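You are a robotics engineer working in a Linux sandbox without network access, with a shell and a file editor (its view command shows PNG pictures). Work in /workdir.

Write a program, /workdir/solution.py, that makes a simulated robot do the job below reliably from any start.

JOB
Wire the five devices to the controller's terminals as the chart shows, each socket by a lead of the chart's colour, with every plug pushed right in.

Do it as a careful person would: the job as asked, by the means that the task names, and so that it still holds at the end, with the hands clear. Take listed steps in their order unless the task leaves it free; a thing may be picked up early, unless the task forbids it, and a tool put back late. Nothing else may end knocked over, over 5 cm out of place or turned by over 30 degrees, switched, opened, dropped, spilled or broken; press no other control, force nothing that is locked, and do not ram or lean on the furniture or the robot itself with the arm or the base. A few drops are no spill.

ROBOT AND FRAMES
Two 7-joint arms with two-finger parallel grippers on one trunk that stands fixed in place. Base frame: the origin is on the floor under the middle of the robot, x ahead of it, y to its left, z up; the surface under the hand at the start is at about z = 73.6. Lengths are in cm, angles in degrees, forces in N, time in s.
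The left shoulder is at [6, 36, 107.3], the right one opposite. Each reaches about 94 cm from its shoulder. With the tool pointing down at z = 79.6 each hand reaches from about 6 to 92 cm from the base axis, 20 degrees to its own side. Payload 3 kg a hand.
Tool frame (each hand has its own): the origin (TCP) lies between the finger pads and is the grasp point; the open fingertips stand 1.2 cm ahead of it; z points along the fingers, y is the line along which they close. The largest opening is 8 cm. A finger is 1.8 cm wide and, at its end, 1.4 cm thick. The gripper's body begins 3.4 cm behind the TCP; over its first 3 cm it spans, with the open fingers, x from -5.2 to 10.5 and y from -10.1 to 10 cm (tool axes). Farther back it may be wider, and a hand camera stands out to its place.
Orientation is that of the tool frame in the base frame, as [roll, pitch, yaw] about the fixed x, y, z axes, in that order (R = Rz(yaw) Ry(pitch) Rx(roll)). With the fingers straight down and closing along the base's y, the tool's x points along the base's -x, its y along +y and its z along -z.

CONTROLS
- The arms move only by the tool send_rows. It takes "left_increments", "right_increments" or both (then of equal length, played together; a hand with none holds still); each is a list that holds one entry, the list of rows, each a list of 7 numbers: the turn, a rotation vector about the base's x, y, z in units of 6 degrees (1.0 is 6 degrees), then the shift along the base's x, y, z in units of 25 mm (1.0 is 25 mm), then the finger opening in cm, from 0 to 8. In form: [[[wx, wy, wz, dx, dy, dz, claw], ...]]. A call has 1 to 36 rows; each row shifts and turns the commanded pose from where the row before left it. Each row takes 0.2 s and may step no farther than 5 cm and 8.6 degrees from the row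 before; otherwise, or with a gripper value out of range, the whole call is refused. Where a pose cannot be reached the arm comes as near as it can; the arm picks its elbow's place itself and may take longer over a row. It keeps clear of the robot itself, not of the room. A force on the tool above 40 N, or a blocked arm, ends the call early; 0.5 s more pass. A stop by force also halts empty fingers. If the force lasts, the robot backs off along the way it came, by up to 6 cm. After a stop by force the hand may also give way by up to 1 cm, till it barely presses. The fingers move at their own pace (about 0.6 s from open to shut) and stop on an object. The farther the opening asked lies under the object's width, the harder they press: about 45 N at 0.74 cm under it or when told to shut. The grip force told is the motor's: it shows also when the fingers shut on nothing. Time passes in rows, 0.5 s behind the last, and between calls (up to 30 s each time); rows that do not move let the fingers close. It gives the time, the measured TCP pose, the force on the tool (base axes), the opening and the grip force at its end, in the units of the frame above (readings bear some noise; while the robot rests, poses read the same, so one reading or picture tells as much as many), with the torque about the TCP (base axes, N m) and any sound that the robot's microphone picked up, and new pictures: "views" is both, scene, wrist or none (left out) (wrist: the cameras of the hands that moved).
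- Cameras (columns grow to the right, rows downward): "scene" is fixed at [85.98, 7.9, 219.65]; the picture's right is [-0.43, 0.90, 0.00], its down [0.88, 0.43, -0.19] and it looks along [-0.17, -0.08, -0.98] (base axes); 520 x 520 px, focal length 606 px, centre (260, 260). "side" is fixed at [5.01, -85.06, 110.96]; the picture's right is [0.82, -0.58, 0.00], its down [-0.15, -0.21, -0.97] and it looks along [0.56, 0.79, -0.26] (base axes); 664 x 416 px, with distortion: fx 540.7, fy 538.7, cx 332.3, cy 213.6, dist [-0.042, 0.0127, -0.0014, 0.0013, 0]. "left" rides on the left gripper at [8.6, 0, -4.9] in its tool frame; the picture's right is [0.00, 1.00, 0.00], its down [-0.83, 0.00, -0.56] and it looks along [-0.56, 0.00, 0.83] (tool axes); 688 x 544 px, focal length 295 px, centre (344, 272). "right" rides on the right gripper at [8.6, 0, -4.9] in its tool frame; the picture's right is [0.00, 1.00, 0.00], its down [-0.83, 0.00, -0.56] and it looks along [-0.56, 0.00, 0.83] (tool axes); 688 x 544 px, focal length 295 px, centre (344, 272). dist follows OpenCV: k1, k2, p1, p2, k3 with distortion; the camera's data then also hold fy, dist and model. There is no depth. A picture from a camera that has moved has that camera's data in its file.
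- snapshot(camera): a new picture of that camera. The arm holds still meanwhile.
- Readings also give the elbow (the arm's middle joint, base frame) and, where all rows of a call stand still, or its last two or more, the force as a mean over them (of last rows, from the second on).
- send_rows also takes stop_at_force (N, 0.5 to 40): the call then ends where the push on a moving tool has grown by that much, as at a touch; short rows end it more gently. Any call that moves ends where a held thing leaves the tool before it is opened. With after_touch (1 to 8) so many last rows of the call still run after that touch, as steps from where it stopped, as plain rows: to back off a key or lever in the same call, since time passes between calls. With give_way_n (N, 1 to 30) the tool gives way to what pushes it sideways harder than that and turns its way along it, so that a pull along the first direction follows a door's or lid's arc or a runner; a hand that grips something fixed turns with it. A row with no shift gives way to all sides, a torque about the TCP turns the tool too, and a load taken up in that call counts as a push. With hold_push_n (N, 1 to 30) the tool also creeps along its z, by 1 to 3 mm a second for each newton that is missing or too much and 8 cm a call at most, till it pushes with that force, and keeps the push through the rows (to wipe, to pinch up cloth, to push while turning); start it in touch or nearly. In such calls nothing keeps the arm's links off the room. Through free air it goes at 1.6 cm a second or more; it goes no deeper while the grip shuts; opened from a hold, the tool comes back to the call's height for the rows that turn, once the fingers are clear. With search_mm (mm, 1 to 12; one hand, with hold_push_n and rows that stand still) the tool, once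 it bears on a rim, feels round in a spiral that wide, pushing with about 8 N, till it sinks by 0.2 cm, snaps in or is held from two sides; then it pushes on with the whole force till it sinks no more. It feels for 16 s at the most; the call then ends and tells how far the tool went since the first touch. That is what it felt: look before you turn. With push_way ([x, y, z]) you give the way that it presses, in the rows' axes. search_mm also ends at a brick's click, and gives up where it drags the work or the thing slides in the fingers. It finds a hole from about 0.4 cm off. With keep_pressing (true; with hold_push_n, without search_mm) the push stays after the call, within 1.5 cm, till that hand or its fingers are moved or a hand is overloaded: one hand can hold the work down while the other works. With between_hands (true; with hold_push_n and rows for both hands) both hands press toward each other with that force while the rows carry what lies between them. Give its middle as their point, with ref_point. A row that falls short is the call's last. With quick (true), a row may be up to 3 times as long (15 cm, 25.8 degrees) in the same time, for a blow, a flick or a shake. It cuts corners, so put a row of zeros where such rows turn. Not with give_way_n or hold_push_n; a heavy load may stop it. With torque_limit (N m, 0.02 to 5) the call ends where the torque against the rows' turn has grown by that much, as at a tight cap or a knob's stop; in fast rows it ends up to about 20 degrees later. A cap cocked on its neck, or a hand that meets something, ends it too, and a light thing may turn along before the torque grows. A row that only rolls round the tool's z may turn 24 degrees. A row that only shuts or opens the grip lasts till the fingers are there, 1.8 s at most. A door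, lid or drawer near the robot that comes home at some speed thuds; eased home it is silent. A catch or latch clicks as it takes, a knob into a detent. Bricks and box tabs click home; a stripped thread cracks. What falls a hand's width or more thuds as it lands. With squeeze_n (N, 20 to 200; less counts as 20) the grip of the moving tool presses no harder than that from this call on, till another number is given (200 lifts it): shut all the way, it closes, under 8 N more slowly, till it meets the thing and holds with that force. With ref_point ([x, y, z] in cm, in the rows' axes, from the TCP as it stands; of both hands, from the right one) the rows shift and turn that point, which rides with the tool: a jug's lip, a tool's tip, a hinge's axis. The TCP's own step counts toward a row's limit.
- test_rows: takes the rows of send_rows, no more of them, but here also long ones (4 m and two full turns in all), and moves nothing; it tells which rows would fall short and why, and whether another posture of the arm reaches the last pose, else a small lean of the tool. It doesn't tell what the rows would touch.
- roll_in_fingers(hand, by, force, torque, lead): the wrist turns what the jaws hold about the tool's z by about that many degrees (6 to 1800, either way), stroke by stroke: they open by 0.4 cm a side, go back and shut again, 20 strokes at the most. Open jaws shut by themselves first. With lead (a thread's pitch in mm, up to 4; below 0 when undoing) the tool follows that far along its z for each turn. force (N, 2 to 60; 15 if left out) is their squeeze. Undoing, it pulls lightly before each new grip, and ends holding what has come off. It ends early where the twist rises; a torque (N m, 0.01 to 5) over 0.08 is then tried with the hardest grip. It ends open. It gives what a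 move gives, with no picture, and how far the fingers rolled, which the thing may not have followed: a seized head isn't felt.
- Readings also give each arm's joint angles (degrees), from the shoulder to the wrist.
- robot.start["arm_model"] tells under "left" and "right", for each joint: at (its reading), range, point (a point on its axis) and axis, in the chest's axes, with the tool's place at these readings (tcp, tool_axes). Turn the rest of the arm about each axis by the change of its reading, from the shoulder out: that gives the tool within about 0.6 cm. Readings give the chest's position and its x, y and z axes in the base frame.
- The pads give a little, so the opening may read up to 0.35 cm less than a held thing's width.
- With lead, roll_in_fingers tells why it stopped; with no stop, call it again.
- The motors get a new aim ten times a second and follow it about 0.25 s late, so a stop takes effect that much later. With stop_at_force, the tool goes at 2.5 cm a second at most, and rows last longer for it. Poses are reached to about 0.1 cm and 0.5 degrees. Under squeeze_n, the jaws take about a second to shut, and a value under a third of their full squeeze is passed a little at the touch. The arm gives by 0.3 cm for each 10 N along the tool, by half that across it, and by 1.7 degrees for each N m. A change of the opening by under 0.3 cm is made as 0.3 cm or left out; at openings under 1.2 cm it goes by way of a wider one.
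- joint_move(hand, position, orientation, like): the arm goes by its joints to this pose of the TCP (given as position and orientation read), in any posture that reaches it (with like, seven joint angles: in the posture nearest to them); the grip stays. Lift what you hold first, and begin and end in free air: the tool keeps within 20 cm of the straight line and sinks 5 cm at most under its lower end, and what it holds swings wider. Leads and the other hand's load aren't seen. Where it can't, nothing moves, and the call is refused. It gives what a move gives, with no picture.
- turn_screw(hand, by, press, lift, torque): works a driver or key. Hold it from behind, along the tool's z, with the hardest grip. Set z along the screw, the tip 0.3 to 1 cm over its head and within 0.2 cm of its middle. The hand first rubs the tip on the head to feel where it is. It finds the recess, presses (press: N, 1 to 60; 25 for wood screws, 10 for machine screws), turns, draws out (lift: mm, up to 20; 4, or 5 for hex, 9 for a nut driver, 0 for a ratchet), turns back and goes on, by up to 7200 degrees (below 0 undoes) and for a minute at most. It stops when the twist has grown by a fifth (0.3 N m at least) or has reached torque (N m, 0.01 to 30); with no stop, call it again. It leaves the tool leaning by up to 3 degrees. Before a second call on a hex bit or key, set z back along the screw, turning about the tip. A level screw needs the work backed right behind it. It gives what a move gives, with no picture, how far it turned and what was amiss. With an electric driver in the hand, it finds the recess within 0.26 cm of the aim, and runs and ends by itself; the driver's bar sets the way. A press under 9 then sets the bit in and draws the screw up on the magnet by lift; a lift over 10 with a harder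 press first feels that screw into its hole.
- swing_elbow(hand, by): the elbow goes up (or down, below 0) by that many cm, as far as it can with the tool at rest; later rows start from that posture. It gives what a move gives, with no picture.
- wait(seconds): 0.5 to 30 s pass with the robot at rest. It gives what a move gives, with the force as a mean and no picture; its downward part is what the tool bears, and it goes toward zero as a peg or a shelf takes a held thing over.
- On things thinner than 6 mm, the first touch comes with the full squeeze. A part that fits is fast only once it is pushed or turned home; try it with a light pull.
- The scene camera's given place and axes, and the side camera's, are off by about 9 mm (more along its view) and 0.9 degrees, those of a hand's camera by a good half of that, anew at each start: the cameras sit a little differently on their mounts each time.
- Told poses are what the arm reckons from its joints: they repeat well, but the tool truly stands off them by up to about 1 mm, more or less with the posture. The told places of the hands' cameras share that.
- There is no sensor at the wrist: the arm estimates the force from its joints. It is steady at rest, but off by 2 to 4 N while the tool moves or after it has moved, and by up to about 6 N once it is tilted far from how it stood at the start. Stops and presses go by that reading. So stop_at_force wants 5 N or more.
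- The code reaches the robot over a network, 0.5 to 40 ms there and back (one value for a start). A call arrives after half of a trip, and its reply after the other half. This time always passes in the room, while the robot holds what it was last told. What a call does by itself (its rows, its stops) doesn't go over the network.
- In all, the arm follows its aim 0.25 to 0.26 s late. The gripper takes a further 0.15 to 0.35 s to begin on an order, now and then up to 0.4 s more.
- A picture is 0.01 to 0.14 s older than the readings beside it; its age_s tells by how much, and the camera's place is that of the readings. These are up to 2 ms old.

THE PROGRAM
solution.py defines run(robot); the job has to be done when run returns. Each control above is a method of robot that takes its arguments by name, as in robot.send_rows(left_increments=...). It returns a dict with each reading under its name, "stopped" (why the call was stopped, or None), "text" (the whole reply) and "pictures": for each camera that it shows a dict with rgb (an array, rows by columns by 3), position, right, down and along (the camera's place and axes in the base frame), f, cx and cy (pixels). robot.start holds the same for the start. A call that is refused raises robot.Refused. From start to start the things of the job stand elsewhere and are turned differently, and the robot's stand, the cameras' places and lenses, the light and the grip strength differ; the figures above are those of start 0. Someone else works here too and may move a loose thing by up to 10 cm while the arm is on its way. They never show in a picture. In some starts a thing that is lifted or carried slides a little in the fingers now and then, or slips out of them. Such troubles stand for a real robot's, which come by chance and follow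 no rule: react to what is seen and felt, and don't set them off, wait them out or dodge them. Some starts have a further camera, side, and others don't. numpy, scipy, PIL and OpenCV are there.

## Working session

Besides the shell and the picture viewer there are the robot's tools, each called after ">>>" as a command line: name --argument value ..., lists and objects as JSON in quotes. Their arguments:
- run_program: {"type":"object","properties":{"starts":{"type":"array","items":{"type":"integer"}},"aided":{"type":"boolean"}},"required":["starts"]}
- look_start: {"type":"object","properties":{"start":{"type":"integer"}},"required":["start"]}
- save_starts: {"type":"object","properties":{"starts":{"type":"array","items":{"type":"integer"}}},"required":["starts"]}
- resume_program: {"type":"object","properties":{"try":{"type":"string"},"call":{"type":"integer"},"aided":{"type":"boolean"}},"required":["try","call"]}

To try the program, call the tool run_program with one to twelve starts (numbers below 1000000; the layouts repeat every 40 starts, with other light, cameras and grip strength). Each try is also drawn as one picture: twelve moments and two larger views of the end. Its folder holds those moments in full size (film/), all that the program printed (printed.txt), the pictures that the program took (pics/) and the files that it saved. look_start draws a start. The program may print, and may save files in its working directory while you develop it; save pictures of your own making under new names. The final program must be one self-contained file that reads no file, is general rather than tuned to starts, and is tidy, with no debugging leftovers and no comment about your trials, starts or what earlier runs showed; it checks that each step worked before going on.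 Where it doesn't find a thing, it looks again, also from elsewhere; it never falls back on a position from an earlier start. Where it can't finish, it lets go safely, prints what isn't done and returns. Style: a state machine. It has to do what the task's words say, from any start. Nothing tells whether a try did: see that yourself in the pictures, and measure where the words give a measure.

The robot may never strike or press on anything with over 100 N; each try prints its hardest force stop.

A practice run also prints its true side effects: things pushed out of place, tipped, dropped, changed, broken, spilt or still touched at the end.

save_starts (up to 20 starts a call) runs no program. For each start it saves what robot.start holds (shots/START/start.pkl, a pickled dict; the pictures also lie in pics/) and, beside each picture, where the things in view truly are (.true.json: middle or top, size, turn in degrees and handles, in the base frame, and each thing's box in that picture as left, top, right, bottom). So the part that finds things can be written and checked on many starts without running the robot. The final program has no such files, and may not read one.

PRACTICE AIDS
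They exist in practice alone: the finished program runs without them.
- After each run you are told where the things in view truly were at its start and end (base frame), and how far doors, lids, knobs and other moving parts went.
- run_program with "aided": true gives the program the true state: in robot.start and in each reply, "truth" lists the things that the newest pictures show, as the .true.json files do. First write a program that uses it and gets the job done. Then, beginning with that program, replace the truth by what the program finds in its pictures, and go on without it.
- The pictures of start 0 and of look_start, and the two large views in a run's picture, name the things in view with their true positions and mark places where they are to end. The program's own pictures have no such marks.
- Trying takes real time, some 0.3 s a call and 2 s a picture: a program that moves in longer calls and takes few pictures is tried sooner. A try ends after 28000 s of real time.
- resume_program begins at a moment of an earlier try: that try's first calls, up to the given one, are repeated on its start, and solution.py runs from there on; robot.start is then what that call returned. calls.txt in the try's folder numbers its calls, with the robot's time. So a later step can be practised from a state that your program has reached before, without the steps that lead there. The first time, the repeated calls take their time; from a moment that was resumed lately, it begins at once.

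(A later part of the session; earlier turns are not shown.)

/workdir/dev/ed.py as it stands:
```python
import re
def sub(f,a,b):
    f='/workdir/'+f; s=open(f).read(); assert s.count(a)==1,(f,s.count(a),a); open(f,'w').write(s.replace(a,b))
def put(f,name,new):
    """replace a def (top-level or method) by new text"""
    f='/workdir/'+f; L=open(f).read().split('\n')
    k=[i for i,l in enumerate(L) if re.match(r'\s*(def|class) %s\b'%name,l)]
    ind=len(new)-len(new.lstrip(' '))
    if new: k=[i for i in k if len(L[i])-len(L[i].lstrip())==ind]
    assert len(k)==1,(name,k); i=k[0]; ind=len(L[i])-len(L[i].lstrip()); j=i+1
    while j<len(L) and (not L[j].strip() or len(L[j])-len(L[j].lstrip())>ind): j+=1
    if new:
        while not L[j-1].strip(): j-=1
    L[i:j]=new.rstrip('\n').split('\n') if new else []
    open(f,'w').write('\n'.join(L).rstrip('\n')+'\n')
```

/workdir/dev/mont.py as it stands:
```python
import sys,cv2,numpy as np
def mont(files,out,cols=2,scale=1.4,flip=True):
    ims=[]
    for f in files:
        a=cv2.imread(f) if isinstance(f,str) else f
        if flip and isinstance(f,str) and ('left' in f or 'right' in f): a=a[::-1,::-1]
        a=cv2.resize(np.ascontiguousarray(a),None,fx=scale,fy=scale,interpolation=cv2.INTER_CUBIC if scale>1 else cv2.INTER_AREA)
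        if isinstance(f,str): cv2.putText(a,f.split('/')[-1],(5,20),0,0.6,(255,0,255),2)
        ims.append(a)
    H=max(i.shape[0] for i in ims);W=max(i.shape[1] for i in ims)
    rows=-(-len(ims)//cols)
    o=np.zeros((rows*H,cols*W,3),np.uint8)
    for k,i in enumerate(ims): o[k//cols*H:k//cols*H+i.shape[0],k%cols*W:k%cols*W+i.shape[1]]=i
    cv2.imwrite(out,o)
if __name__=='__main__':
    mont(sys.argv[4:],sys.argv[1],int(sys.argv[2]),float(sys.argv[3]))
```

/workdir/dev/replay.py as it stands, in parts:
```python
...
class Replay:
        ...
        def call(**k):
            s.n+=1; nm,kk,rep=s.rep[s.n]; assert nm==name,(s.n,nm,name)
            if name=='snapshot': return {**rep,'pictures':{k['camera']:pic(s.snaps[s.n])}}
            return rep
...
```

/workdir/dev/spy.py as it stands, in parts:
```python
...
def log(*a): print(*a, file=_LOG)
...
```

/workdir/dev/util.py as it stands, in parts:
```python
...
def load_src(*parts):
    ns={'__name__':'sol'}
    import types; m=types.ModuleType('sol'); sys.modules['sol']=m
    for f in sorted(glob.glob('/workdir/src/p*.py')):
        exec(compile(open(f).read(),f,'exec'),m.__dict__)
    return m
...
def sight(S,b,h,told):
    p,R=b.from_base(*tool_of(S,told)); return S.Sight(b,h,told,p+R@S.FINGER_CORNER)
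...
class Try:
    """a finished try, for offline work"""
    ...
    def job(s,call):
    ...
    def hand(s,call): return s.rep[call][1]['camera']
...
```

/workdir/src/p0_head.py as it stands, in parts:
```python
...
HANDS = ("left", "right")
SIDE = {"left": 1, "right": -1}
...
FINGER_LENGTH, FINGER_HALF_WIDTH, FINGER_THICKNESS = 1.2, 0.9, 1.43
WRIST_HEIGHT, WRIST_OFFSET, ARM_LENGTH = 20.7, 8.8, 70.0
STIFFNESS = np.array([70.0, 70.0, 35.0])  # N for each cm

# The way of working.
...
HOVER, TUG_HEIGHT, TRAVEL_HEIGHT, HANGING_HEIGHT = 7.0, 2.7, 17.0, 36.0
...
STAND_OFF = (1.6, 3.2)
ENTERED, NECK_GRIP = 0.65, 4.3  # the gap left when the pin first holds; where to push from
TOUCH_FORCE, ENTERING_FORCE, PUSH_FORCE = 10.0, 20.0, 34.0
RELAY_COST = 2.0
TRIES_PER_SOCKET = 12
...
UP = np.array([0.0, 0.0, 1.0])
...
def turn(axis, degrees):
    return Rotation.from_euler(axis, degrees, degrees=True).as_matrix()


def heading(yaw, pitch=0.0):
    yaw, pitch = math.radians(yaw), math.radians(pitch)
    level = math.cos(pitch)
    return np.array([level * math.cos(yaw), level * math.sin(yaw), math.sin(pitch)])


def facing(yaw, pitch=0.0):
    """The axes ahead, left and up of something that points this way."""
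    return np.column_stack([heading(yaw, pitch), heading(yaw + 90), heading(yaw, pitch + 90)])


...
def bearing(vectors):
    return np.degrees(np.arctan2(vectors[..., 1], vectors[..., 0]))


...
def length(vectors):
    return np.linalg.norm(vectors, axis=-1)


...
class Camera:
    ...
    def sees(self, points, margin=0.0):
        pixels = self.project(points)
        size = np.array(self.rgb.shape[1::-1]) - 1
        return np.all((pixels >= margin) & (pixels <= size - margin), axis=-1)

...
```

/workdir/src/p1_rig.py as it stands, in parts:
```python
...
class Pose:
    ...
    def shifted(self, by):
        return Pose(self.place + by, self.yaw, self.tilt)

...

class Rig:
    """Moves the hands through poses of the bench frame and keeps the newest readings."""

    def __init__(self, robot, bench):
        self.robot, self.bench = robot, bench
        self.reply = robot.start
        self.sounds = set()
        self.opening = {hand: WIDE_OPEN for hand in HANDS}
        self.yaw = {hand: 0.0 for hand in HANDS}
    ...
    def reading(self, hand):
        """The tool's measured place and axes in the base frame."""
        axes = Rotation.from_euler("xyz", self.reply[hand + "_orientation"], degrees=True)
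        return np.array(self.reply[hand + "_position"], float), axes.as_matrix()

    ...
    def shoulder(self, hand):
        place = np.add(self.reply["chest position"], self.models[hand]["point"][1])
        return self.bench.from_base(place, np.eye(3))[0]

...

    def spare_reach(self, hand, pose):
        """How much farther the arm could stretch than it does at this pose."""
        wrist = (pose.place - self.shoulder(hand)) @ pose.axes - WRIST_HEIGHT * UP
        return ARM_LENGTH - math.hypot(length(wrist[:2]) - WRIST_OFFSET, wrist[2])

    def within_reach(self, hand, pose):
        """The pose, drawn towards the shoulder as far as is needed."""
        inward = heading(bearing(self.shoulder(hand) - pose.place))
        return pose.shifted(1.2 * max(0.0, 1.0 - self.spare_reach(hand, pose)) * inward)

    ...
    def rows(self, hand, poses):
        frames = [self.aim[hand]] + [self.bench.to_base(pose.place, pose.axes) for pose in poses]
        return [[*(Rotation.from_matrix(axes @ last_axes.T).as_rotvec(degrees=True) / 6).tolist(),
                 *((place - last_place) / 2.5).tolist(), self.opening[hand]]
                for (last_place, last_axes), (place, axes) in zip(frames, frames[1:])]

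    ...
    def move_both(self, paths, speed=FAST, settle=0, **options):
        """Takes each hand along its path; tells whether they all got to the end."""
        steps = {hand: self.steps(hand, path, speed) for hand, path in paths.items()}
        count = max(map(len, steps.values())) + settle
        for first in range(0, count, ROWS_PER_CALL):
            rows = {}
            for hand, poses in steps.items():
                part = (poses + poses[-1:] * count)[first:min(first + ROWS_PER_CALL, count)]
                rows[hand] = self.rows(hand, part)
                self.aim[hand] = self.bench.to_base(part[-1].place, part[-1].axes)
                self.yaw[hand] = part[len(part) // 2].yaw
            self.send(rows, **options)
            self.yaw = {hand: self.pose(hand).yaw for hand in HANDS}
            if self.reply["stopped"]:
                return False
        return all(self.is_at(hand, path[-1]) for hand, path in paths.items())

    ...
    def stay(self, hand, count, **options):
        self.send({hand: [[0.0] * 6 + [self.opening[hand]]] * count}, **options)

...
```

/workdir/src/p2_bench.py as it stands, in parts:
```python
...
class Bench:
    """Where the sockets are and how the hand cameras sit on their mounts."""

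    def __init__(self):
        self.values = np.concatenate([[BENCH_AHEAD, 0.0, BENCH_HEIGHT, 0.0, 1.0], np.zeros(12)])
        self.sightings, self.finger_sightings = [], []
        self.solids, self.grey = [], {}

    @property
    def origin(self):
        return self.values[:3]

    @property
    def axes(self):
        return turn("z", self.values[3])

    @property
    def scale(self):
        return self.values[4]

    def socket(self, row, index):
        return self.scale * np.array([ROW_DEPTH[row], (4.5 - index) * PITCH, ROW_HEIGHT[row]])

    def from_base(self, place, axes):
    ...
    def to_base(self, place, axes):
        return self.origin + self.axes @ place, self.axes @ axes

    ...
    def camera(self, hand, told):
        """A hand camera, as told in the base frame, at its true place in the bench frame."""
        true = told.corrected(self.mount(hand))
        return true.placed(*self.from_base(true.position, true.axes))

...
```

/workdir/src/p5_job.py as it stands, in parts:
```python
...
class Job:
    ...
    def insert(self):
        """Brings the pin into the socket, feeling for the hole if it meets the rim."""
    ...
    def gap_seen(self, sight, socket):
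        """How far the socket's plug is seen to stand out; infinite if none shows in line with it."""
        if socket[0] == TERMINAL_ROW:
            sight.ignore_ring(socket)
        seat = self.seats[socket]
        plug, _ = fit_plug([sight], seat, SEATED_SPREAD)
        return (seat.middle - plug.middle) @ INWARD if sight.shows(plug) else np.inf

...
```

```bash
cd /workdir && cat > tmp/i1.py <<'E'
import sys,re; sys.path.insert(0,'/workdir/dev')
from util import *
from multiprocessing import Pool
S=load_src()
def one(r):
    T=Try(S,r); part=T.log.split('== INSPECT')[1].split('== FINISH')[0]; calls=[int(c) for c in re.findall(r'(\d+) snap',part)]
    out={}
    for c in calls:
        j=T.job(c); s=j.rig.sight(T.hand(c))
        for so in j.order:
            if s.camera.sees(j.seats[so].middle,20): out.setdefault(so,[]).append(j.gap_seen(s,so))
            else: out.setdefault(so,[]).append(np.nan)
    o='# %s\n'%r
    for row in (0,1):
        o+=' '.join('%s%d%s %.2f/%.2f/%d'%('DT'[row],k,'' if (row,k) in j.seated else '(-)',np.nanmin(out[row,k]),np.median([g for g in out[row,k] if np.isfinite(g)] or [9]),np.isfinite(out[row,k]).sum()) for k in range(10))+'\n'
    return o,out
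if __name__=='__main__':
    R=['14.%d'%k for k in (5,10,3,2,13,20,7,1)]
    res=Pool(4).map(one,R)
    for o,_ in res: print(o,end='')
    pickle.dump(dict(zip(R,[x for _,x in res])),open('tmp/i1.pkl','wb'))
E
nproc; OMP_NUM_THREADS=1 python3 tmp/i1.py
```

```text
2
# 14.5
D0 0.02/0.05/5 D1 0.05/0.06/5 D2 0.07/0.12/5 D3 0.03/0.05/5 D4 0.06/0.08/6 D5 0.02/0.04/6 D6 0.00/0.11/5 D7 -0.56/0.02/6 D8 0.00/0.04/5 D9 0.10/0.14/5
T0 -0.03/-0.01/3 T1 -0.03/0.02/5 T2 0.16/0.20/5 T3 -0.03/0.03/6 T4 -0.06/0.11/6 T5 -0.01/0.06/6 T6 -0.05/0.08/6 T7 -0.03/0.05/5 T8 -0.04/0.04/5 T9 -0.04/-0.01/4
# 14.10
D0 0.05/0.07/5 D1 0.29/0.36/5 D2 0.13/0.16/5 D3 0.05/0.07/5 D4 0.07/0.08/6 D5 0.11/0.13/6 D6 0.02/0.05/6 D7 0.01/0.06/5 D8 0.03/0.05/4 D9 0.09/0.16/5
T0 0.03/0.05/4 T1 0.13/0.15/5 T2 0.09/0.11/5 T3 0.07/0.09/6 T4 0.09/0.13/6 T5 0.25/0.26/6 T6 0.05/0.09/6 T7 0.16/0.23/5 T8 0.02/0.06/5 T9 0.07/0.09/3
# 14.3
D0 -0.13/0.03/5 D1 0.05/0.06/5 D2 0.07/0.08/4 D3 0.03/0.06/6 D4 0.11/0.13/6 D5 0.01/0.05/6 D6 -0.02/0.05/6 D7 0.04/0.07/5 D8 0.03/0.06/5 D9 -0.00/0.12/5
T0 0.01/0.02/3 T1 -0.02/0.03/5 T2 0.02/0.09/5 T3 0.04/0.11/6 T4 0.03/0.14/6 T5 0.09/0.14/6 T6 0.11/0.22/6 T7 -0.08/0.05/5 T8 -0.02/0.07/5 T9 0.12/0.13/3
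# 14.2
D0 -0.02/0.01/5 D1(-) 0.75/0.79/5 D2 0.00/0.04/6 D3 0.01/0.03/6 D4 0.03/0.05/5 D5(-) inf/9.00/0 D6 -0.00/0.02/6 D7 -0.02/0.03/6 D8(-) inf/9.00/0 D9 -0.07/0.04/5
T0 0.07/0.10/3 T1 -0.11/-0.08/5 T2(-) inf/9.00/0 T3(-) inf/9.00/0 T4 -0.03/0.06/6 T5 0.03/0.10/6 T6(-) inf/9.00/0 T7 0.04/0.14/5 T8 -0.07/0.04/5 T9 0.03/0.10/5
# 14.13
D0 -0.18/0.04/5 D1 0.15/0.16/5 D2 0.01/0.07/5 D3 0.04/0.07/5 D4 0.02/0.06/5 D5 0.01/0.05/6 D6 0.03/0.08/6 D7 0.03/0.04/5 D8 0.10/0.10/5 D9 0.13/0.16/5
T0 0.03/0.06/5 T1 0.12/0.17/5 T2 0.08/0.09/5 T3 0.05/0.06/6 T4 -0.00/0.05/6 T5 0.01/0.06/6 T6(-) inf/9.00/0 T7 -0.01/0.11/5 T8 0.11/0.21/5 T9 0.04/0.04/3
# 14.20
D0 -0.01/0.09/5 D1 0.17/0.21/4 D2 0.36/0.45/6 D3 -0.01/0.08/6 D4 -0.03/0.08/6 D5(-) inf/9.00/0 D6 -0.03/0.04/6 D7 -0.06/0.10/6 D8 -0.04/0.08/5 D9 -0.05/0.14/5
T0 0.09/0.16/3 T1 -0.04/0.11/5 T2 -0.05/0.11/5 T3(-) inf/9.00/0 T4 -0.03/0.11/6 T5 -0.03/0.12/6 T6 0.06/0.21/6 T7 -0.01/0.12/5 T8 -0.12/0.04/5 T9 0.09/0.16/3
# 14.7
D0 -0.36/-0.17/5 D1 0.01/0.04/5 D2 0.06/0.08/6 D3 0.04/0.08/6 D4 0.04/0.06/5 D5(-) inf/9.00/0 D6 0.04/0.12/5 D7 0.07/0.08/6 D8 0.15/0.17/5 D9 -0.05/0.10/5
T0 0.03/0.06/5 T1 0.09/0.11/5 T2 0.01/0.09/5 T3(-) inf/9.00/0 T4 0.01/0.13/6 T5 0.11/0.19/6 T6 0.02/0.12/6 T7 0.15/0.23/5 T8 0.08/0.19/5 T9 0.02/0.07/5
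# 14.1
D0 -0.22/1.01/5 D1 0.02/0.24/5 D2 0.00/0.15/6 D3 0.04/0.36/6 D4 0.04/0.15/6 D5(-) inf/9.00/0 D6 0.11/0.12/6 D7 -0.01/0.06/3 D8(-) inf/9.00/0 D9(-) inf/9.00/0
T0 -0.11/-0.07/2 T1 0.04/0.04/2 T2 -0.02/0.03/2 T3(-) inf/9.00/0 T4 -0.10/0.05/3 T5 0.14/0.20/3 T6(-) inf/9.00/0 T7 0.01/0.14/3 T8 -0.10/0.07/3 T9(-) inf/9.00/0
```

```bash
cd /workdir && ls runs/014_start10 runs/014_start10/film; cat runs/014_start10/printed.txt | head -5; python3 - <<'E'
import pickle,numpy as np
d=pickle.load(open('/workdir/tmp/i1.pkl','rb'))
for r,so in (('14.10',(0,1)),('14.10',(1,5)),('14.10',(1,7)),('14.20',(0,2)),('14.5',(1,2))): print(r,so,np.round(d[r][so],2))
E
grep -B7 -A2 "== RELEASE D1 \|== RELEASE T5 " runs/014_start10/log.txt | cut -c1-120; grep -B8 -A2 "== RELEASE D2 " runs/014_start20/log.txt | cut -c1-120; grep -A14 "== INSPECT" runs/014_start20/log.txt | grep snap; grep -A14 "== INSPECT" runs/014_start10/log.txt | grep snap
```

```text
runs/014_start10:
calls.txt
film
film.png
log.txt
pics
printed.txt
replies.pkl
solution.py
state_021.pkl
state_033.pkl
state_044.pkl
state_064.pkl
state_085.pkl
state_1010.pkl
state_1034.pkl
state_1068.pkl
state_1090.pkl
state_1108.pkl
state_1130.pkl
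state_1152.pkl
state_1174.pkl
state_121.pkl
state_145.pkl
state_172.pkl
state_195.pkl
state_216.pkl
state_240.pkl
state_827.pkl
state_852.pkl
state_874.pkl
state_897.pkl
state_922.pkl
state_945.pkl
state_960.pkl
state_975.pkl

runs/014_start10/film:
00_0s.png
01_51s.png
02_98s.png
03_168s.png
04_268s.png
05_411s.png
06_668s.png
07_826s.png
08_1018s.png
09_1257s.png
10_1547s.png
11_1860s.png
Not plugged in: []
tries {'D0': 3, 'D7': 3, 'D9': 3} sounds {'snap'} clock 1860.2
14.10 (0, 1) [0.29 0.38 0.36  nan 0.36 0.35]
14.10 (1, 5) [0.26 0.28 0.25 0.27 0.28 0.25]
14.10 (1, 7) [ nan 0.24 0.18 0.25 0.23 0.16]
14.20 (0, 2) [0.39 0.4  0.36 0.53 0.51 0.52]
14.5 (1, 2) [0.24 0.2  0.16  nan 0.22 0.17]
  113 189.9/323 r[-3.88 12.97  3.71] y0 t0.3 F[-10  -2   1] w1.15  
  114 190.9/325 r[-3.8  13.07  3.67] y0 t0.1 F[-16  -3   2] w1.15  
  115 191.6/327 r[-3.67 13.06  3.67] y0 t-0.0 F[-20  -3   2] w1.15  
  116 192.4/329 r[-3.4  13.06  3.62] y0 t-0.0 F[-17  -4   1] w1.15  
  117 193.1/330 r[-3.19 13.04  3.6 ] y0 t-0.0 F[-17  -4   0] w1.15  
  118 193.9/332 r[-2.98 13.02  3.59] y0 t-0.1 F[-19  -4   0] w1.15  heard: snap
  119 194.6/334 r[-3.11 13.03  3.6 ] y0 t-0.1 F[-5 -3  0] w1.15  
== RELEASE D1 try 1 short -0.10
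  120 196.0/336 r[-3.03 13.02  3.55] y0 t-0.1 F[-1 -1 -1] w2.05  
  121 197.5/337 r[-3.04 12.97 10.56] y0 t-0.1 F[ 0 -3 -2] w2.05  
--
  938 1493.9/2616 r[ 4.11 -1.85 10.84] y0 t-0.9 F[-10  -2   1] w1.15  
  939 1494.7/2617 r[ 4.12 -1.86 10.85] y0 t-1.1 F[-4 -2 -1] w1.15  
== PRESS T5 try 1 short 0.62
  940 1495.6/2618 r[ 4.18 -1.85 10.87] y-0 t-1.4 F[-13  -5   2] w1.15  
  941 1496.5/2619 r[ 4.28 -1.85 10.86] y0 t-1.5 F[-17  -5   3] w1.15  
  942 1497.3/2620 r[ 4.55 -1.88 10.89] y0 t-1.5 F[-17  -3   3] w1.15  heard: snap
  943 1498.0/2621 r[ 4.56 -1.87 10.91] y0 t-1.9 F[-2 -1  0] w1.15  
== RELEASE T5 try 1 short 0.19
  944 1499.2/2622 r[ 4.56 -1.87 10.91] y0 t-1.9 F[-1 -1  0] w1.95  
  945 1500.8/2623 r[ 4.83 -1.87 17.87] y0 t-2.1 F[ 0 -1  0] w1.95  
== PUSH_FROM_BEHIND D2 try 1 short 0.65
  388 625.8/996 l[-3.11  9.25  4.18] y0 t15.0 F[ 0 -2  2] w2.02  
  389 627.3/999 l[-4.93  9.27  3.57] y-0 t9.7 F[ 0 -2  1] w2.02  
  390 628.9/1002 l[-4.92  9.26  3.59] y-0 t9.8 F[ 1 -2  1] w0.59  
  391 629.8/1005 l[-4.69  9.24  3.61] y-0 t9.7 F[-8 -1  3] w0.59  
  392 630.7/1007 l[-4.55  9.29  3.53] y-0 t9.5 F[-16  -2   2] w0.59  
  393 631.4/1009 l[-4.38  9.24  3.51] y-0 t9.4 F[-16  -1   1] w0.59  heard: snap
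  394 632.2/1011 l[-4.39  9.28  3.48] y-0 t9.3 F[-5 -1  2] w0.61  
== RELEASE D2 try 1 short 0.12
  395 633.3/1013 l[-4.36  9.25  3.48] y-0 t9.4 F[-1 -1  2] w1.99  
  396 634.8/1016 l[-5.55  9.18 10.34] y-0 t9.3 F[ 0 -2  1] w1.99  
  1004 snap left
  1006 snap left
  1008 snap left
  1011 snap right
  1013 snap right
  1015 snap right
  1177 snap left
  1179 snap left
  1181 snap left
  1184 snap right
  1186 snap right
  1188 snap right
```

```bash
cd /workdir && python3 dev/v.py 14.10 2 2.2 crop=190,130,520,380 1177 1181 14.20:1004 1006
```

```text
(no output)
```

View /workdir/tmp/m.png

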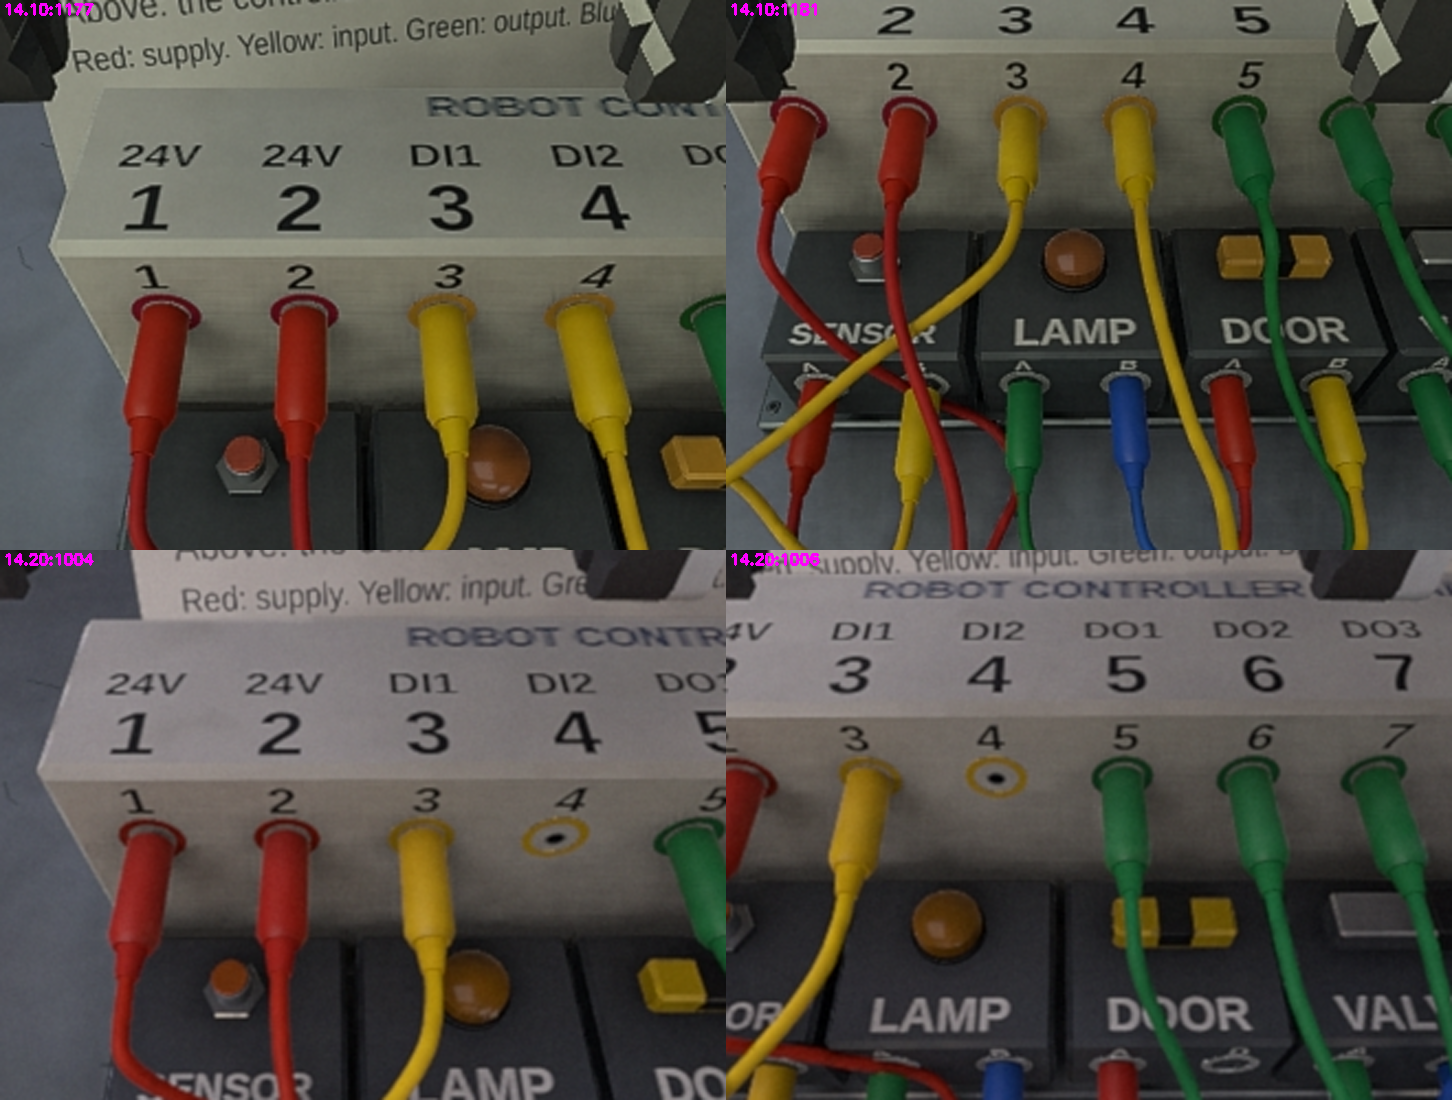

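```bash
cd /workdir && python3 - <<'E'
import json,glob
f=glob.glob('shots/0/pics/*scene.true.json')[0]; d=json.load(open(f))
d=d if isinstance(d,list) else d.get('things',d)
print(len(d))
for x in (d if isinstance(d,list) else d.items()): print(str(x)[:230])
E
cat dev/pu.py; grep -v "snap \|FIT" runs/015_start10/log.txt | sed -E 's/ +/ /g; s/\/[0-9]+ / /' | cut -c1-90 | awk '/##### B/,/## out/' | head -40
```

```text
16
{'name': 'red patch lead', 'centre': [48.2, 14.8, 73.9], 'corners': [[48.0, 7.5, 74.3], [51.4, 8.1, 74.3], [47.8, 21.0, 73.8], [45.8, 20.4, 73.8]], 'top_z': 74.3, 'box': [314, 231, 344, 254]}
{'name': 'red plug', 'centre': [48.6, 4.9, 74.3], 'size': [1.3, 1.3, 5.7], 'yaw': 120.0, 'tilt': 90, 'foot_top_z': [73.6, 74.9], 'box': [295, 225, 317, 233]}
{'name': 'red plug', 'centre': [51.9, 5.6, 74.3], 'size': [1.3, 1.3, 5.7], 'yaw': 153.0, 'tilt': 90, 'foot_top_z': [73.6, 74.9], 'box': [292, 238, 315, 246]}
{'name': 'red patch lead', 'centre': [82.3, 28.0, 73.9], 'corners': [[80.3, 21.4, 74.3], [84.1, 20.3, 74.3], [84.0, 33.8, 73.8], [81.5, 33.9, 73.8]], 'top_z': 74.3, 'box': [305, 376, 363, 414]}
{'name': 'red plug', 'centre': [80.7, 18.8, 74.3], 'size': [1.3, 1.3, 5.7], 'yaw': -173.0, 'tilt': 90, 'foot_top_z': [73.6, 74.9], 'box': [293, 369, 317, 378]}
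{'name': 'red plug', 'centre': [84.3, 17.7, 74.3], 'size': [1.3, 1.3, 5.7], 'yaw': 157.0, 'tilt': 90, 'foot_top_z': [73.6, 74.9], 'box': [283, 380, 306, 390]}
{'name': 'yellow patch lead', 'centre': [53.1, 27.3, 73.9], 'corners': [[51.9, 20.9, 74.3], [54.3, 19.4, 74.3], [55.0, 33.2, 73.8], [52.2, 33.4, 73.8]], 'top_z': 74.3, 'box': [352, 267, 408, 301]}
{'name': 'yellow plug', 'centre': [52.4, 18.3, 74.3], 'size': [1.3, 1.3, 5.7], 'yaw': -165.0, 'tilt': 90, 'foot_top_z': [73.6, 74.9], 'box': [338, 262, 361, 269]}
{'name': 'yellow plug', 'centre': [54.3, 16.8, 74.3], 'size': [1.3, 1.3, 5.7], 'yaw': 162.0, 'tilt': 90, 'foot_top_z': [73.6, 74.9], 'box': [330, 264, 352, 275]}
{'name': 'yellow patch lead', 'centre': [42.3, -31.0, 73.9], 'corners': [[42.3, -36.6, 73.8], [44.3, -26.1, 74.5], [42.1, -22.5, 74.3], [39.4, -35.8, 73.8]], 'top_z': 74.5, 'box': [172, 133, 217, 164]}
{'name': 'yellow plug', 'centre': [42.7, -19.9, 74.3], 'size': [1.3, 1.3, 5.7], 'yaw': 153.0, 'tilt': 90, 'foot_top_z': [73.6, 74.9], 'box': [217, 160, 235, 174]}
{'name': 'yellow plug', 'centre': [43.1, -23.8, 74.8], 'size': [1.3, 1.3, 5.7], 'yaw': 112.0, 'tilt': 96, 'foot_top_z': [73.8, 75.7], 'box': [199, 159, 222, 165]}
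{'name': 'green patch lead', 'centre': [61.5, 35.8, 73.9], 'corners': [[62.5, 28.1, 74.3], [64.0, 41.3, 73.8], [61.2, 41.6, 73.8], [57.9, 29.4, 74.3]], 'top_z': 74.3, 'box': [371, 304, 426, 349]}
{'name': 'green plug', 'centre': [57.6, 26.8, 74.3], 'size': [1.3, 1.3, 5.7], 'yaw': -8.0, 'tilt': 90, 'foot_top_z': [73.6, 74.9], 'box': [363, 292, 384, 306]}
{'name': 'green plug', 'centre': [61.9, 25.5, 74.3], 'size': [1.3, 1.3, 5.7], 'yaw': 165.0, 'tilt': 90, 'foot_top_z': [73.6, 74.9], 'box': [352, 305, 372, 321]}
{'name': 'green patch lead', 'centre': [54.9, -36.4, 73.9], 'corners': [[53.5, -42.7, 73.8], [55.8, -42.5, 73.8], [56.6, -29.0, 74.3], [53.3, -29.6, 74.3]], 'top_z': 74.3, 'box': [121, 167, 171, 202]}
"""pu.py run... : pushes"""
import sys,re,glob,numpy as np
sys.path.insert(0,'/workdir/dev')
from v import rundir
only=[a[2:] for a in sys.argv if a.startswith('-s')]
for r in [a for a in sys.argv[1:] if a[0]!='-']:
  for d in ([rundir(r)] if '.' in r else sorted(glob.glob('/workdir/runs/%03d_*'%int(r)))):
    print('#',d.split('/')[-1]); t=open(d+'/log.txt').read()
    for m in re.finditer(r'== (PRESS|PUSH_FROM_BEHIND) (\w+) try \d+ short (\S+)\n((?:  .*\n)+)',t):
        if only and m[1][:2] not in only: continue
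        rows=re.findall(r'  (\d+) \S+ (\w)\[(.*?)\] y(\S+) t(\S+) F\[(.*?)\] w(\S+)(.*)',m[4])
        if m[1]!='PRESS': rows=rows[2:]
        if not rows: continue
        P=np.array([[float(x) for x in r[2].split()] for r in rows]); F=np.array([[int(x) for x in r[5].split()] for r in rows])
        print(m[1][:2],m[2],rows[0][0],rows[0][1],'w'+rows[0][6],'t'+rows[0][4],'x%.2f z%.2f'%(P[0,0],P[0,2]),' '.join('%d/%d,%d,%d%s'%(round(100*(p[0]-P[0,0])),-f[0],f[1],f[2],'*' if 'snap' in r[7] else '') for p,f,r in list(zip(P,F,rows))[:-1][:8]),'dz%.2f'%(P[-1,2]-P[0,2]))
##### B
 15 454.5 l[-4.41 1.78 4.16] y0 t14.8 F[-2 1 -2] w1.15 
 16 456.3 l[-3.38 1.82 4.16] y-0 t15.1 F[-8 3 0] w1.15 
 17 457.0 l[-3.16 1.85 4.16] y-0 t15.1 F[-7 3 1] w1.15 
 18 457.8 l[-3.16 1.85 4.16] y-0 t15.2 F[-2 1 0] w1.15 
State.PRESS
## push
 19 459.9 l[-3.01 1.83 4.15] y-0 t15.2 F[-6 1 1] w1.15 
 20 462.1 l[-2.84 1.81 4.16] y-0 t15.1 F[-13 3 2] w1.15 
 21 464.2 l[-2.62 1.85 4.15] y-0 t15.0 F[-13 0 1] w1.15 
 22 466.4 l[-2.4 1.86 4.15] y-0 t15.2 F[-16 1 1] w1.15 heard: snap
 23 467.1 l[-2.4 1.86 4.15] y-0 t15.3 F[-6 1 0] w1.15 
## out
```

```bash
cd /workdir && cp -r src tmp/src014 && cat > tmp/e1.py <<'E'
import sys; sys.path.insert(0,'/workdir/dev')
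from ed import *
f='src/p0_head.py'
sub(f,'''WRIST_HEIGHT, WRIST_OFFSET, ARM_LENGTH = 20.7, 8.8, 70.0
STIFFNESS = np.array([70.0, 70.0, 35.0])  # N for each cm
''','''WRIST_HEIGHT, WRIST_OFFSET = 20.7, 8.8
FOLDED, STRETCHED = 27.0, 70.0  # from shoulder to wrist
STIFFNESS = 30.0  # N for each cm
''')
sub(f,'''ENTERED, NECK_GRIP = 0.65, 4.3  # the gap left when the pin first holds; where to push from
TOUCH_FORCE, ENTERING_FORCE, PUSH_FORCE = 10.0, 20.0, 34.0
''','''LEANS, BARREL_GRIPS, NECK_GRIP = (0, 10, 15), (1.1, 1.4, 1.75, 2.0, 2.2), 4.3
ENTERED, RIGHT_IN, STANDING_OUT = 0.65, 0.2, 0.35  # gaps between a plug and its socket
TOUCH_FORCE, ENTERING_FORCE, PUSH_FORCE = 10.0, 20.0, 32.0
''')

f='src/p1_rig.py'
put(f,'spare_reach','''    def span(self, hand, pose):
        """How far the wrist is from the shoulder at this pose."""
        wrist = (pose.place - self.shoulder(hand)) @ pose.axes - WRIST_HEIGHT * UP
        return math.hypot(length(wrist[:2]) - WRIST_OFFSET, wrist[2])
''')
put(f,'within_reach','''    def within_reach(self, hand, pose, margin=2.0):
        """The pose, moved towards the shoulder or away from it as far as is needed."""
        span, inward = self.span(hand, pose), heading(bearing(self.shoulder(hand) - pose.place))
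        return pose.shifted(1.2 * (span - np.clip(span, FOLDED, STRETCHED - margin)) * inward)
''')
put(f,'send','''    def call(self, control, **arguments):
        """Uses one of the robot's moving controls; tells whether that went as asked."""
        try:
            self.reply = control(**arguments)
        except self.robot.Refused as refusal:
            self.reply = {**self.reply, "stopped": "refused", "text": str(refusal)}
        for heard in re.findall(r"heard:(.*)", self.reply["text"]):
            self.sounds.update(re.findall(r"\\w+", heard))
        return not self.reply["stopped"] and "out of reach" not in self.reply["text"]

    def send(self, rows, **options):
        increments = {hand + "_increments": [rows[hand]] for hand in rows}
        done = self.call(self.robot.send_rows, **increments, **options)
        for hand in rows:
            if self.reply["stopped"] or length(rows[hand][-1][:6]) < 1e-6:
                self.aim[hand] = self.reading(hand)
            elif not done or length(self.reading(hand)[0] - self.aim[hand][0]) > 1.5:
                self.stay(hand, 2)
        return done
''')
sub(f,'''            self.send(rows, **options)
            self.yaw = {hand: self.pose(hand).yaw for hand in HANDS}
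            if self.reply["stopped"]:
''','''            done = self.send(rows, **options)
            self.yaw = {hand: self.pose(hand).yaw for hand in HANDS}
            if not done:
''')
put(f,'nudge','''    def untwist(self, hand):
        """Brings a twisted arm's elbow back up, if its hand is in free air; tells whether it did."""
        pose, angles = self.within_reach(hand, self.pose(hand)), self.reply[hand + "_joint angles"]
        if max(abs(angles[2]), abs(angles[4]) - 15.0) < 40.0 or not in_free_air(pose):
            return False
        place, axes = self.bench.to_base(pose.place, pose.axes)
        swing = bearing(pose.place - self.shoulder(hand))
        first, last = SIDE[hand] * np.array([-swing - self.bench.yaw, pose.yaw - swing])
        done = self.call(self.robot.joint_move, hand=hand, position=place.tolist(),
                         orientation=Rotation.from_matrix(axes).as_euler("xyz", True).tolist(),
                         like=[float(first), 10.0, 0.0, 120.0, 0.0, 55.0, float(last)])
        self.stay(hand, 2)
        return done
''')
sub(f,'''class Rig:''','''def in_free_air(pose):
    return pose.place[0] < 0.0 and pose.place[2] > TRAVEL_HEIGHT - 1.0


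class Rig:''')
sub('src/p2_bench.py','''    @property
    def axes(self):
        return turn("z", self.values[3])
''','''    @property
    def yaw(self):
        return self.values[3]

    @property
    def axes(self):
        return facing(self.yaw)
''')
put('src/p0_head.py','turn','')
E
python3 tmp/e1.py; grep -n "turn(" src/*.py | head; python3 - <<'E'
import sys; sys.path.insert(0,'/workdir/dev')
from util import *
S=load_src()
# how does the server's commanded pose behave?  look for texts that mention it
import collections,re
c=collections.Counter()
for r in ('14.1','14.8','14.2','15.10'):
    T=Try(S,r)
    for n,(name,k,rep) in T.rep.items():
        for l in rep['text'].split('\n'):
            if 'command' in l or 'reach' in l: c[name+': '+re.sub(r'[-\d.]+','N',l)[:330]]+=1
for k,v in c.most_common(22): print(v,k)
E
```

```text
src/p1_rig.py:76:    def spare_turn(self, hand, pose):
src/p4_plan.py:103:        spare_turn, spare_reach = rig.spare_turn(hand, turned), rig.spare_reach(hand, turned)
225 test_rows: right hand would fall short: row N, N (row N: the arm would meet the robot's body; short by N cm and N degrees; another posture of the arm reaches the last pose)
91 test_rows: every row is in reach
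82 send_rows: right hand out of reach, approached as far as the arm can: row N (row N: the arm would meet the robot's body; short by N cm and N degrees)
77 test_rows: right hand would fall short: row N, N, N, N, N, N (row N: the arm would meet the robot's body; short by N cm and N degrees; another posture of the arm reaches the last pose)
70 test_rows: left hand would fall short: row N (row N: the arm would meet the robot's body; short by N cm and N degrees; another posture of the arm reaches the last pose)
68 send_rows: left hand out of reach, approached as far as the arm can: row N (row N: the arm would meet the robot's body; short by N cm and N degrees)
62 test_rows: left hand would fall short: row N, N (row N: the arm would meet the robot's body; short by N cm and N degrees; another posture of the arm reaches the last pose)
61 test_rows: left hand would fall short: row N, N, N, N (row N: the arm would meet the robot's body; short by N cm and N degrees; another posture of the arm reaches the last pose)
53 test_rows: right hand would fall short: row N, N, N, N, N (row N: the arm would meet the robot's body; short by N cm and N degrees; another posture of the arm reaches the last pose)
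38 test_rows: left hand would fall short: row N, N, N (row N: the arm would meet the robot's body; short by N cm and N degrees; another posture of the arm reaches the last pose)
25 test_rows: left hand would fall short: row N, N, N, N, N, N, N, N, N, N, N, N, N, N, N, N, N (row N: the arm would meet the robot's body; short by N cm and N degrees; another posture of the arm reaches the last pose)
25 test_rows: left hand would fall short: row N, N, N, N, N, N, N, N, N, N, N, N, N, N, N, N, N, N (row N: the arm would meet the robot's body; short by N cm and N degrees; another posture of the arm reaches the last pose)
24 test_rows: right hand would fall short: row N, N, N, N, N, N, N (row N: the arm would meet the robot's body; short by N cm and N degrees; another posture of the arm reaches the last pose)
23 send_rows: left hand out of reach, approached as far as the arm can: row N (row N: the arm would meet the other arm; short by N cm and N degrees)
18 test_rows: right hand would fall short: row N, N, N, N, N, N, N, N (row N: the arm would meet the robot's body; short by N cm and N degrees; another posture of the arm reaches the last pose)
15 test_rows: left hand would fall short: row N, N, N, N, N, N, N, N, N, N, N, N, N, N, N, N (row N: the arm would meet the robot's body; short by N cm and N degrees; another posture of the arm reaches the last pose)
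9 test_rows: right hand would fall short: row N, N, N, N (row N: the arm would meet the robot's body; short by N cm and N degrees; another posture of the arm reaches the last pose)
7 send_rows: stopped in row N (left hand): the force on the tool passed its limit at N N (the readings are from after the stop); the commanded pose is now the measured one
5 send_rows: stopped in row N (right hand): the force on the tool changed by as much as was asked; the commanded pose now lies on the row's line, as far along as the tool got
5 send_rows: stopped in row N (right hand): it sank and bears again, or is held from two sides; the commanded pose is now the measured one
5 send_rows: stopped in row N (right hand): the held thing left the tool; the commanded pose is now the measured one
5 send_rows: stopped in row N (left hand): the force on the tool changed by as much as was asked; the commanded pose now lies on the row's line, as far along as the tool got
```

```bash
cd /workdir && cat > solution.py <<'E'
import numpy as np
def run(robot):
    def show(tag,r):
        print(tag,r['clock'],r['left_position'],r['left_joint angles'],r['stopped'],[l[:170] for l in r['text'].split('\n') if l.strip() and not l.startswith(('left_','right_','chest','clock'))])
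    def go(tag,d,n):
        try: show(tag,robot.send_rows(left_increments=[[[0,0,0,*[x/2.5 for x in d],8]]*n]))
        except robot.Refused as e: print(tag,'REFUSED',e)
    go('up',(0,3,1),8)
    go('far',(4,2,0),16)
    go('zero',(0,0,0),2)
    go('back10',(-2,0,0),5)
    go('in',(-4,-3.2,0),24)
    go('zero',(0,0,0),2)
    go('out10',(2,0,0),5)
    try: show('jm',robot.joint_move(hand='left',position=[50,36,105],orientation=[180,0,180],like=[0,10,0,120,0,55,0]))
    except robot.Refused as e: print('REFUSED',e)
    go('out10',(2,0,0),5)
    try: show('jm',robot.joint_move(hand='left',position=[60,36,105],orientation=[180,0,180],like=[-100,-10,100,120,0,55,0]))
    except robot.Refused as e: print('REFUSED',e)
    try: show('jm',robot.joint_move(hand='left',position=[60,36,105],orientation=[180,0,180],like=[0,10,0,120,0,55,0]))
    except robot.Refused as e: print('REFUSED',e)
E
```

```text
(no output)
```

>>> run_program --starts '[0]'

```text
start 0: the program ran to its end; ended at 21 s after 11 calls; force stops 0; side effects: none; picture: runs/016_start0/film.png
truly, at the start (base frame, cm): red patch lead middle [48.2, 14.8, 73.9]; red plug middle [48.6, 4.9, 74.3], turned 120.0 degrees; red plug middle [51.9, 5.6, 74.3], turned 153.0 degrees; red patch lead middle [82.3, 28.0, 73.9]; red plug middle [80.7, 18.8, 74.3], turned -173.0 degrees; red plug middle [84.3, 17.7, 74.3], turned 157.0 degrees; yellow patch lead middle [53.1, 27.3, 73.9]; yellow plug middle [52.4, 18.3, 74.3], turned -165.0 degrees; yellow plug middle [54.3, 16.8, 74.3], turned 162.0 degrees; yellow patch lead middle [42.3, -31.0, 73.9]; yellow plug middle [42.7, -19.9, 74.3], turned 153.0 degrees; yellow plug middle [43.1, -23.8, 74.8], turned 112.0 degrees; green patch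 lead middle [61.5, 35.8, 73.9]; green plug middle [57.6, 26.8, 74.3], turned -8.0 degrees; green plug middle [61.9, 25.5, 74.3], turned 165.0 degrees; green patch lead middle [54.9, -36.4, 73.9]
truly, at the end (base frame, cm): red patch lead middle [48.2, 14.8, 73.9]; red plug middle [48.6, 4.9, 74.3], turned 120.0 degrees; red plug middle [51.9, 5.6, 74.3], turned 153.0 degrees; red patch lead middle [82.3, 28.0, 73.9]; red plug middle [80.7, 18.8, 74.3], turned -173.0 degrees; red plug middle [84.3, 17.7, 74.3], turned 157.0 degrees; yellow patch lead middle [53.1, 27.3, 73.9]; yellow plug middle [52.4, 18.3, 74.3], turned -165.0 degrees; yellow plug middle [54.3, 16.8, 74.3], turned 162.0 degrees; yellow patch lead middle [42.3, -31.0, 73.9]; yellow plug middle [42.7, -19.9, 74.3], turned 153.0 degrees; yellow plug middle [43.1, -23.8, 74.8], turned 112.0 degrees; green patch lead middle [61.5, 35.8, 73.9]; green plug middle [57.6, 26.8, 74.3], turned -8.0 degrees; green plug middle [61.9, 25.5, 74.3], turned 165.0 degrees; green patch lead middle [54.9, -36.4, 73.9]
up 2.1 [56.21, 39.41, 116.57] [4.4, -10.6, -7.7, 116.5, -1.4, 74.1, -2.8] None ["left joints allow a turn about the tool's z of: [210.0, -120.0]"]
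far 4.1 [78.74, 50.61, 116.56] [-7.9, 48.7, -10.0, 30.8, 7.6, 100.7, -13.2] None ['left hand out of reach, approached as far as the arm can: row 6 (row 6: the arm is stretched; short by 1.6 cm and 0.0 degrees)', "left joints allow a turn about the tool's z of: [200.0, -130.0]"]
zero 5.0 [78.7, 50.61, 116.55] [-7.9, 48.7, -10.0, 30.9, 7.6, 100.7, -13.1] None ["left joints allow a turn about the tool's z of: [200.0, -130.0]"]
back10 6.6 [68.7, 50.58, 116.54] [-2.9, 15.7, -12.1, 84.3, 3.3, 80.3, -15.1] None ["left joints allow a turn about the tool's z of: [200.0, -140.0]"]
in REFUSED row 1 steps farther than a row can; nothing moved
zero 7.6 [68.73, 50.61, 116.55] [-2.9, 15.8, -12.1, 84.1, 3.3, 80.4, -15.1] None ["left joints allow a turn about the tool's z of: [200.0, -140.0]"]
out10 9.2 [78.72, 50.68, 116.58] [-8.1, 49.0, -9.8, 30.3, 7.5, 100.9, -13.1] None ["left joints allow a turn about the tool's z of: [200.0, -130.0]"]
jm 13.0 [50.05, 36.0, 105.02] [1.5, -17.2, -1.5, 140.6, -0.3, 56.3, 0.3] None []
out10 14.5 [59.93, 36.04, 105.0] [1.5, -0.2, -1.6, 122.1, 0.3, 58.0, -0.1] None ["left joints allow a turn about the tool's z of: [200.0, -110.0]"]
jm 18.0 [59.97, 36.09, 105.0] [-95.9, 1.7, 96.2, 122.0, -1.8, 58.0, 1.3] None []
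jm 21.4 [59.97, 36.04, 104.94] [-57.9, -0.2, 57.9, 122.0, -0.2, 58.1, 0.2] None []
```

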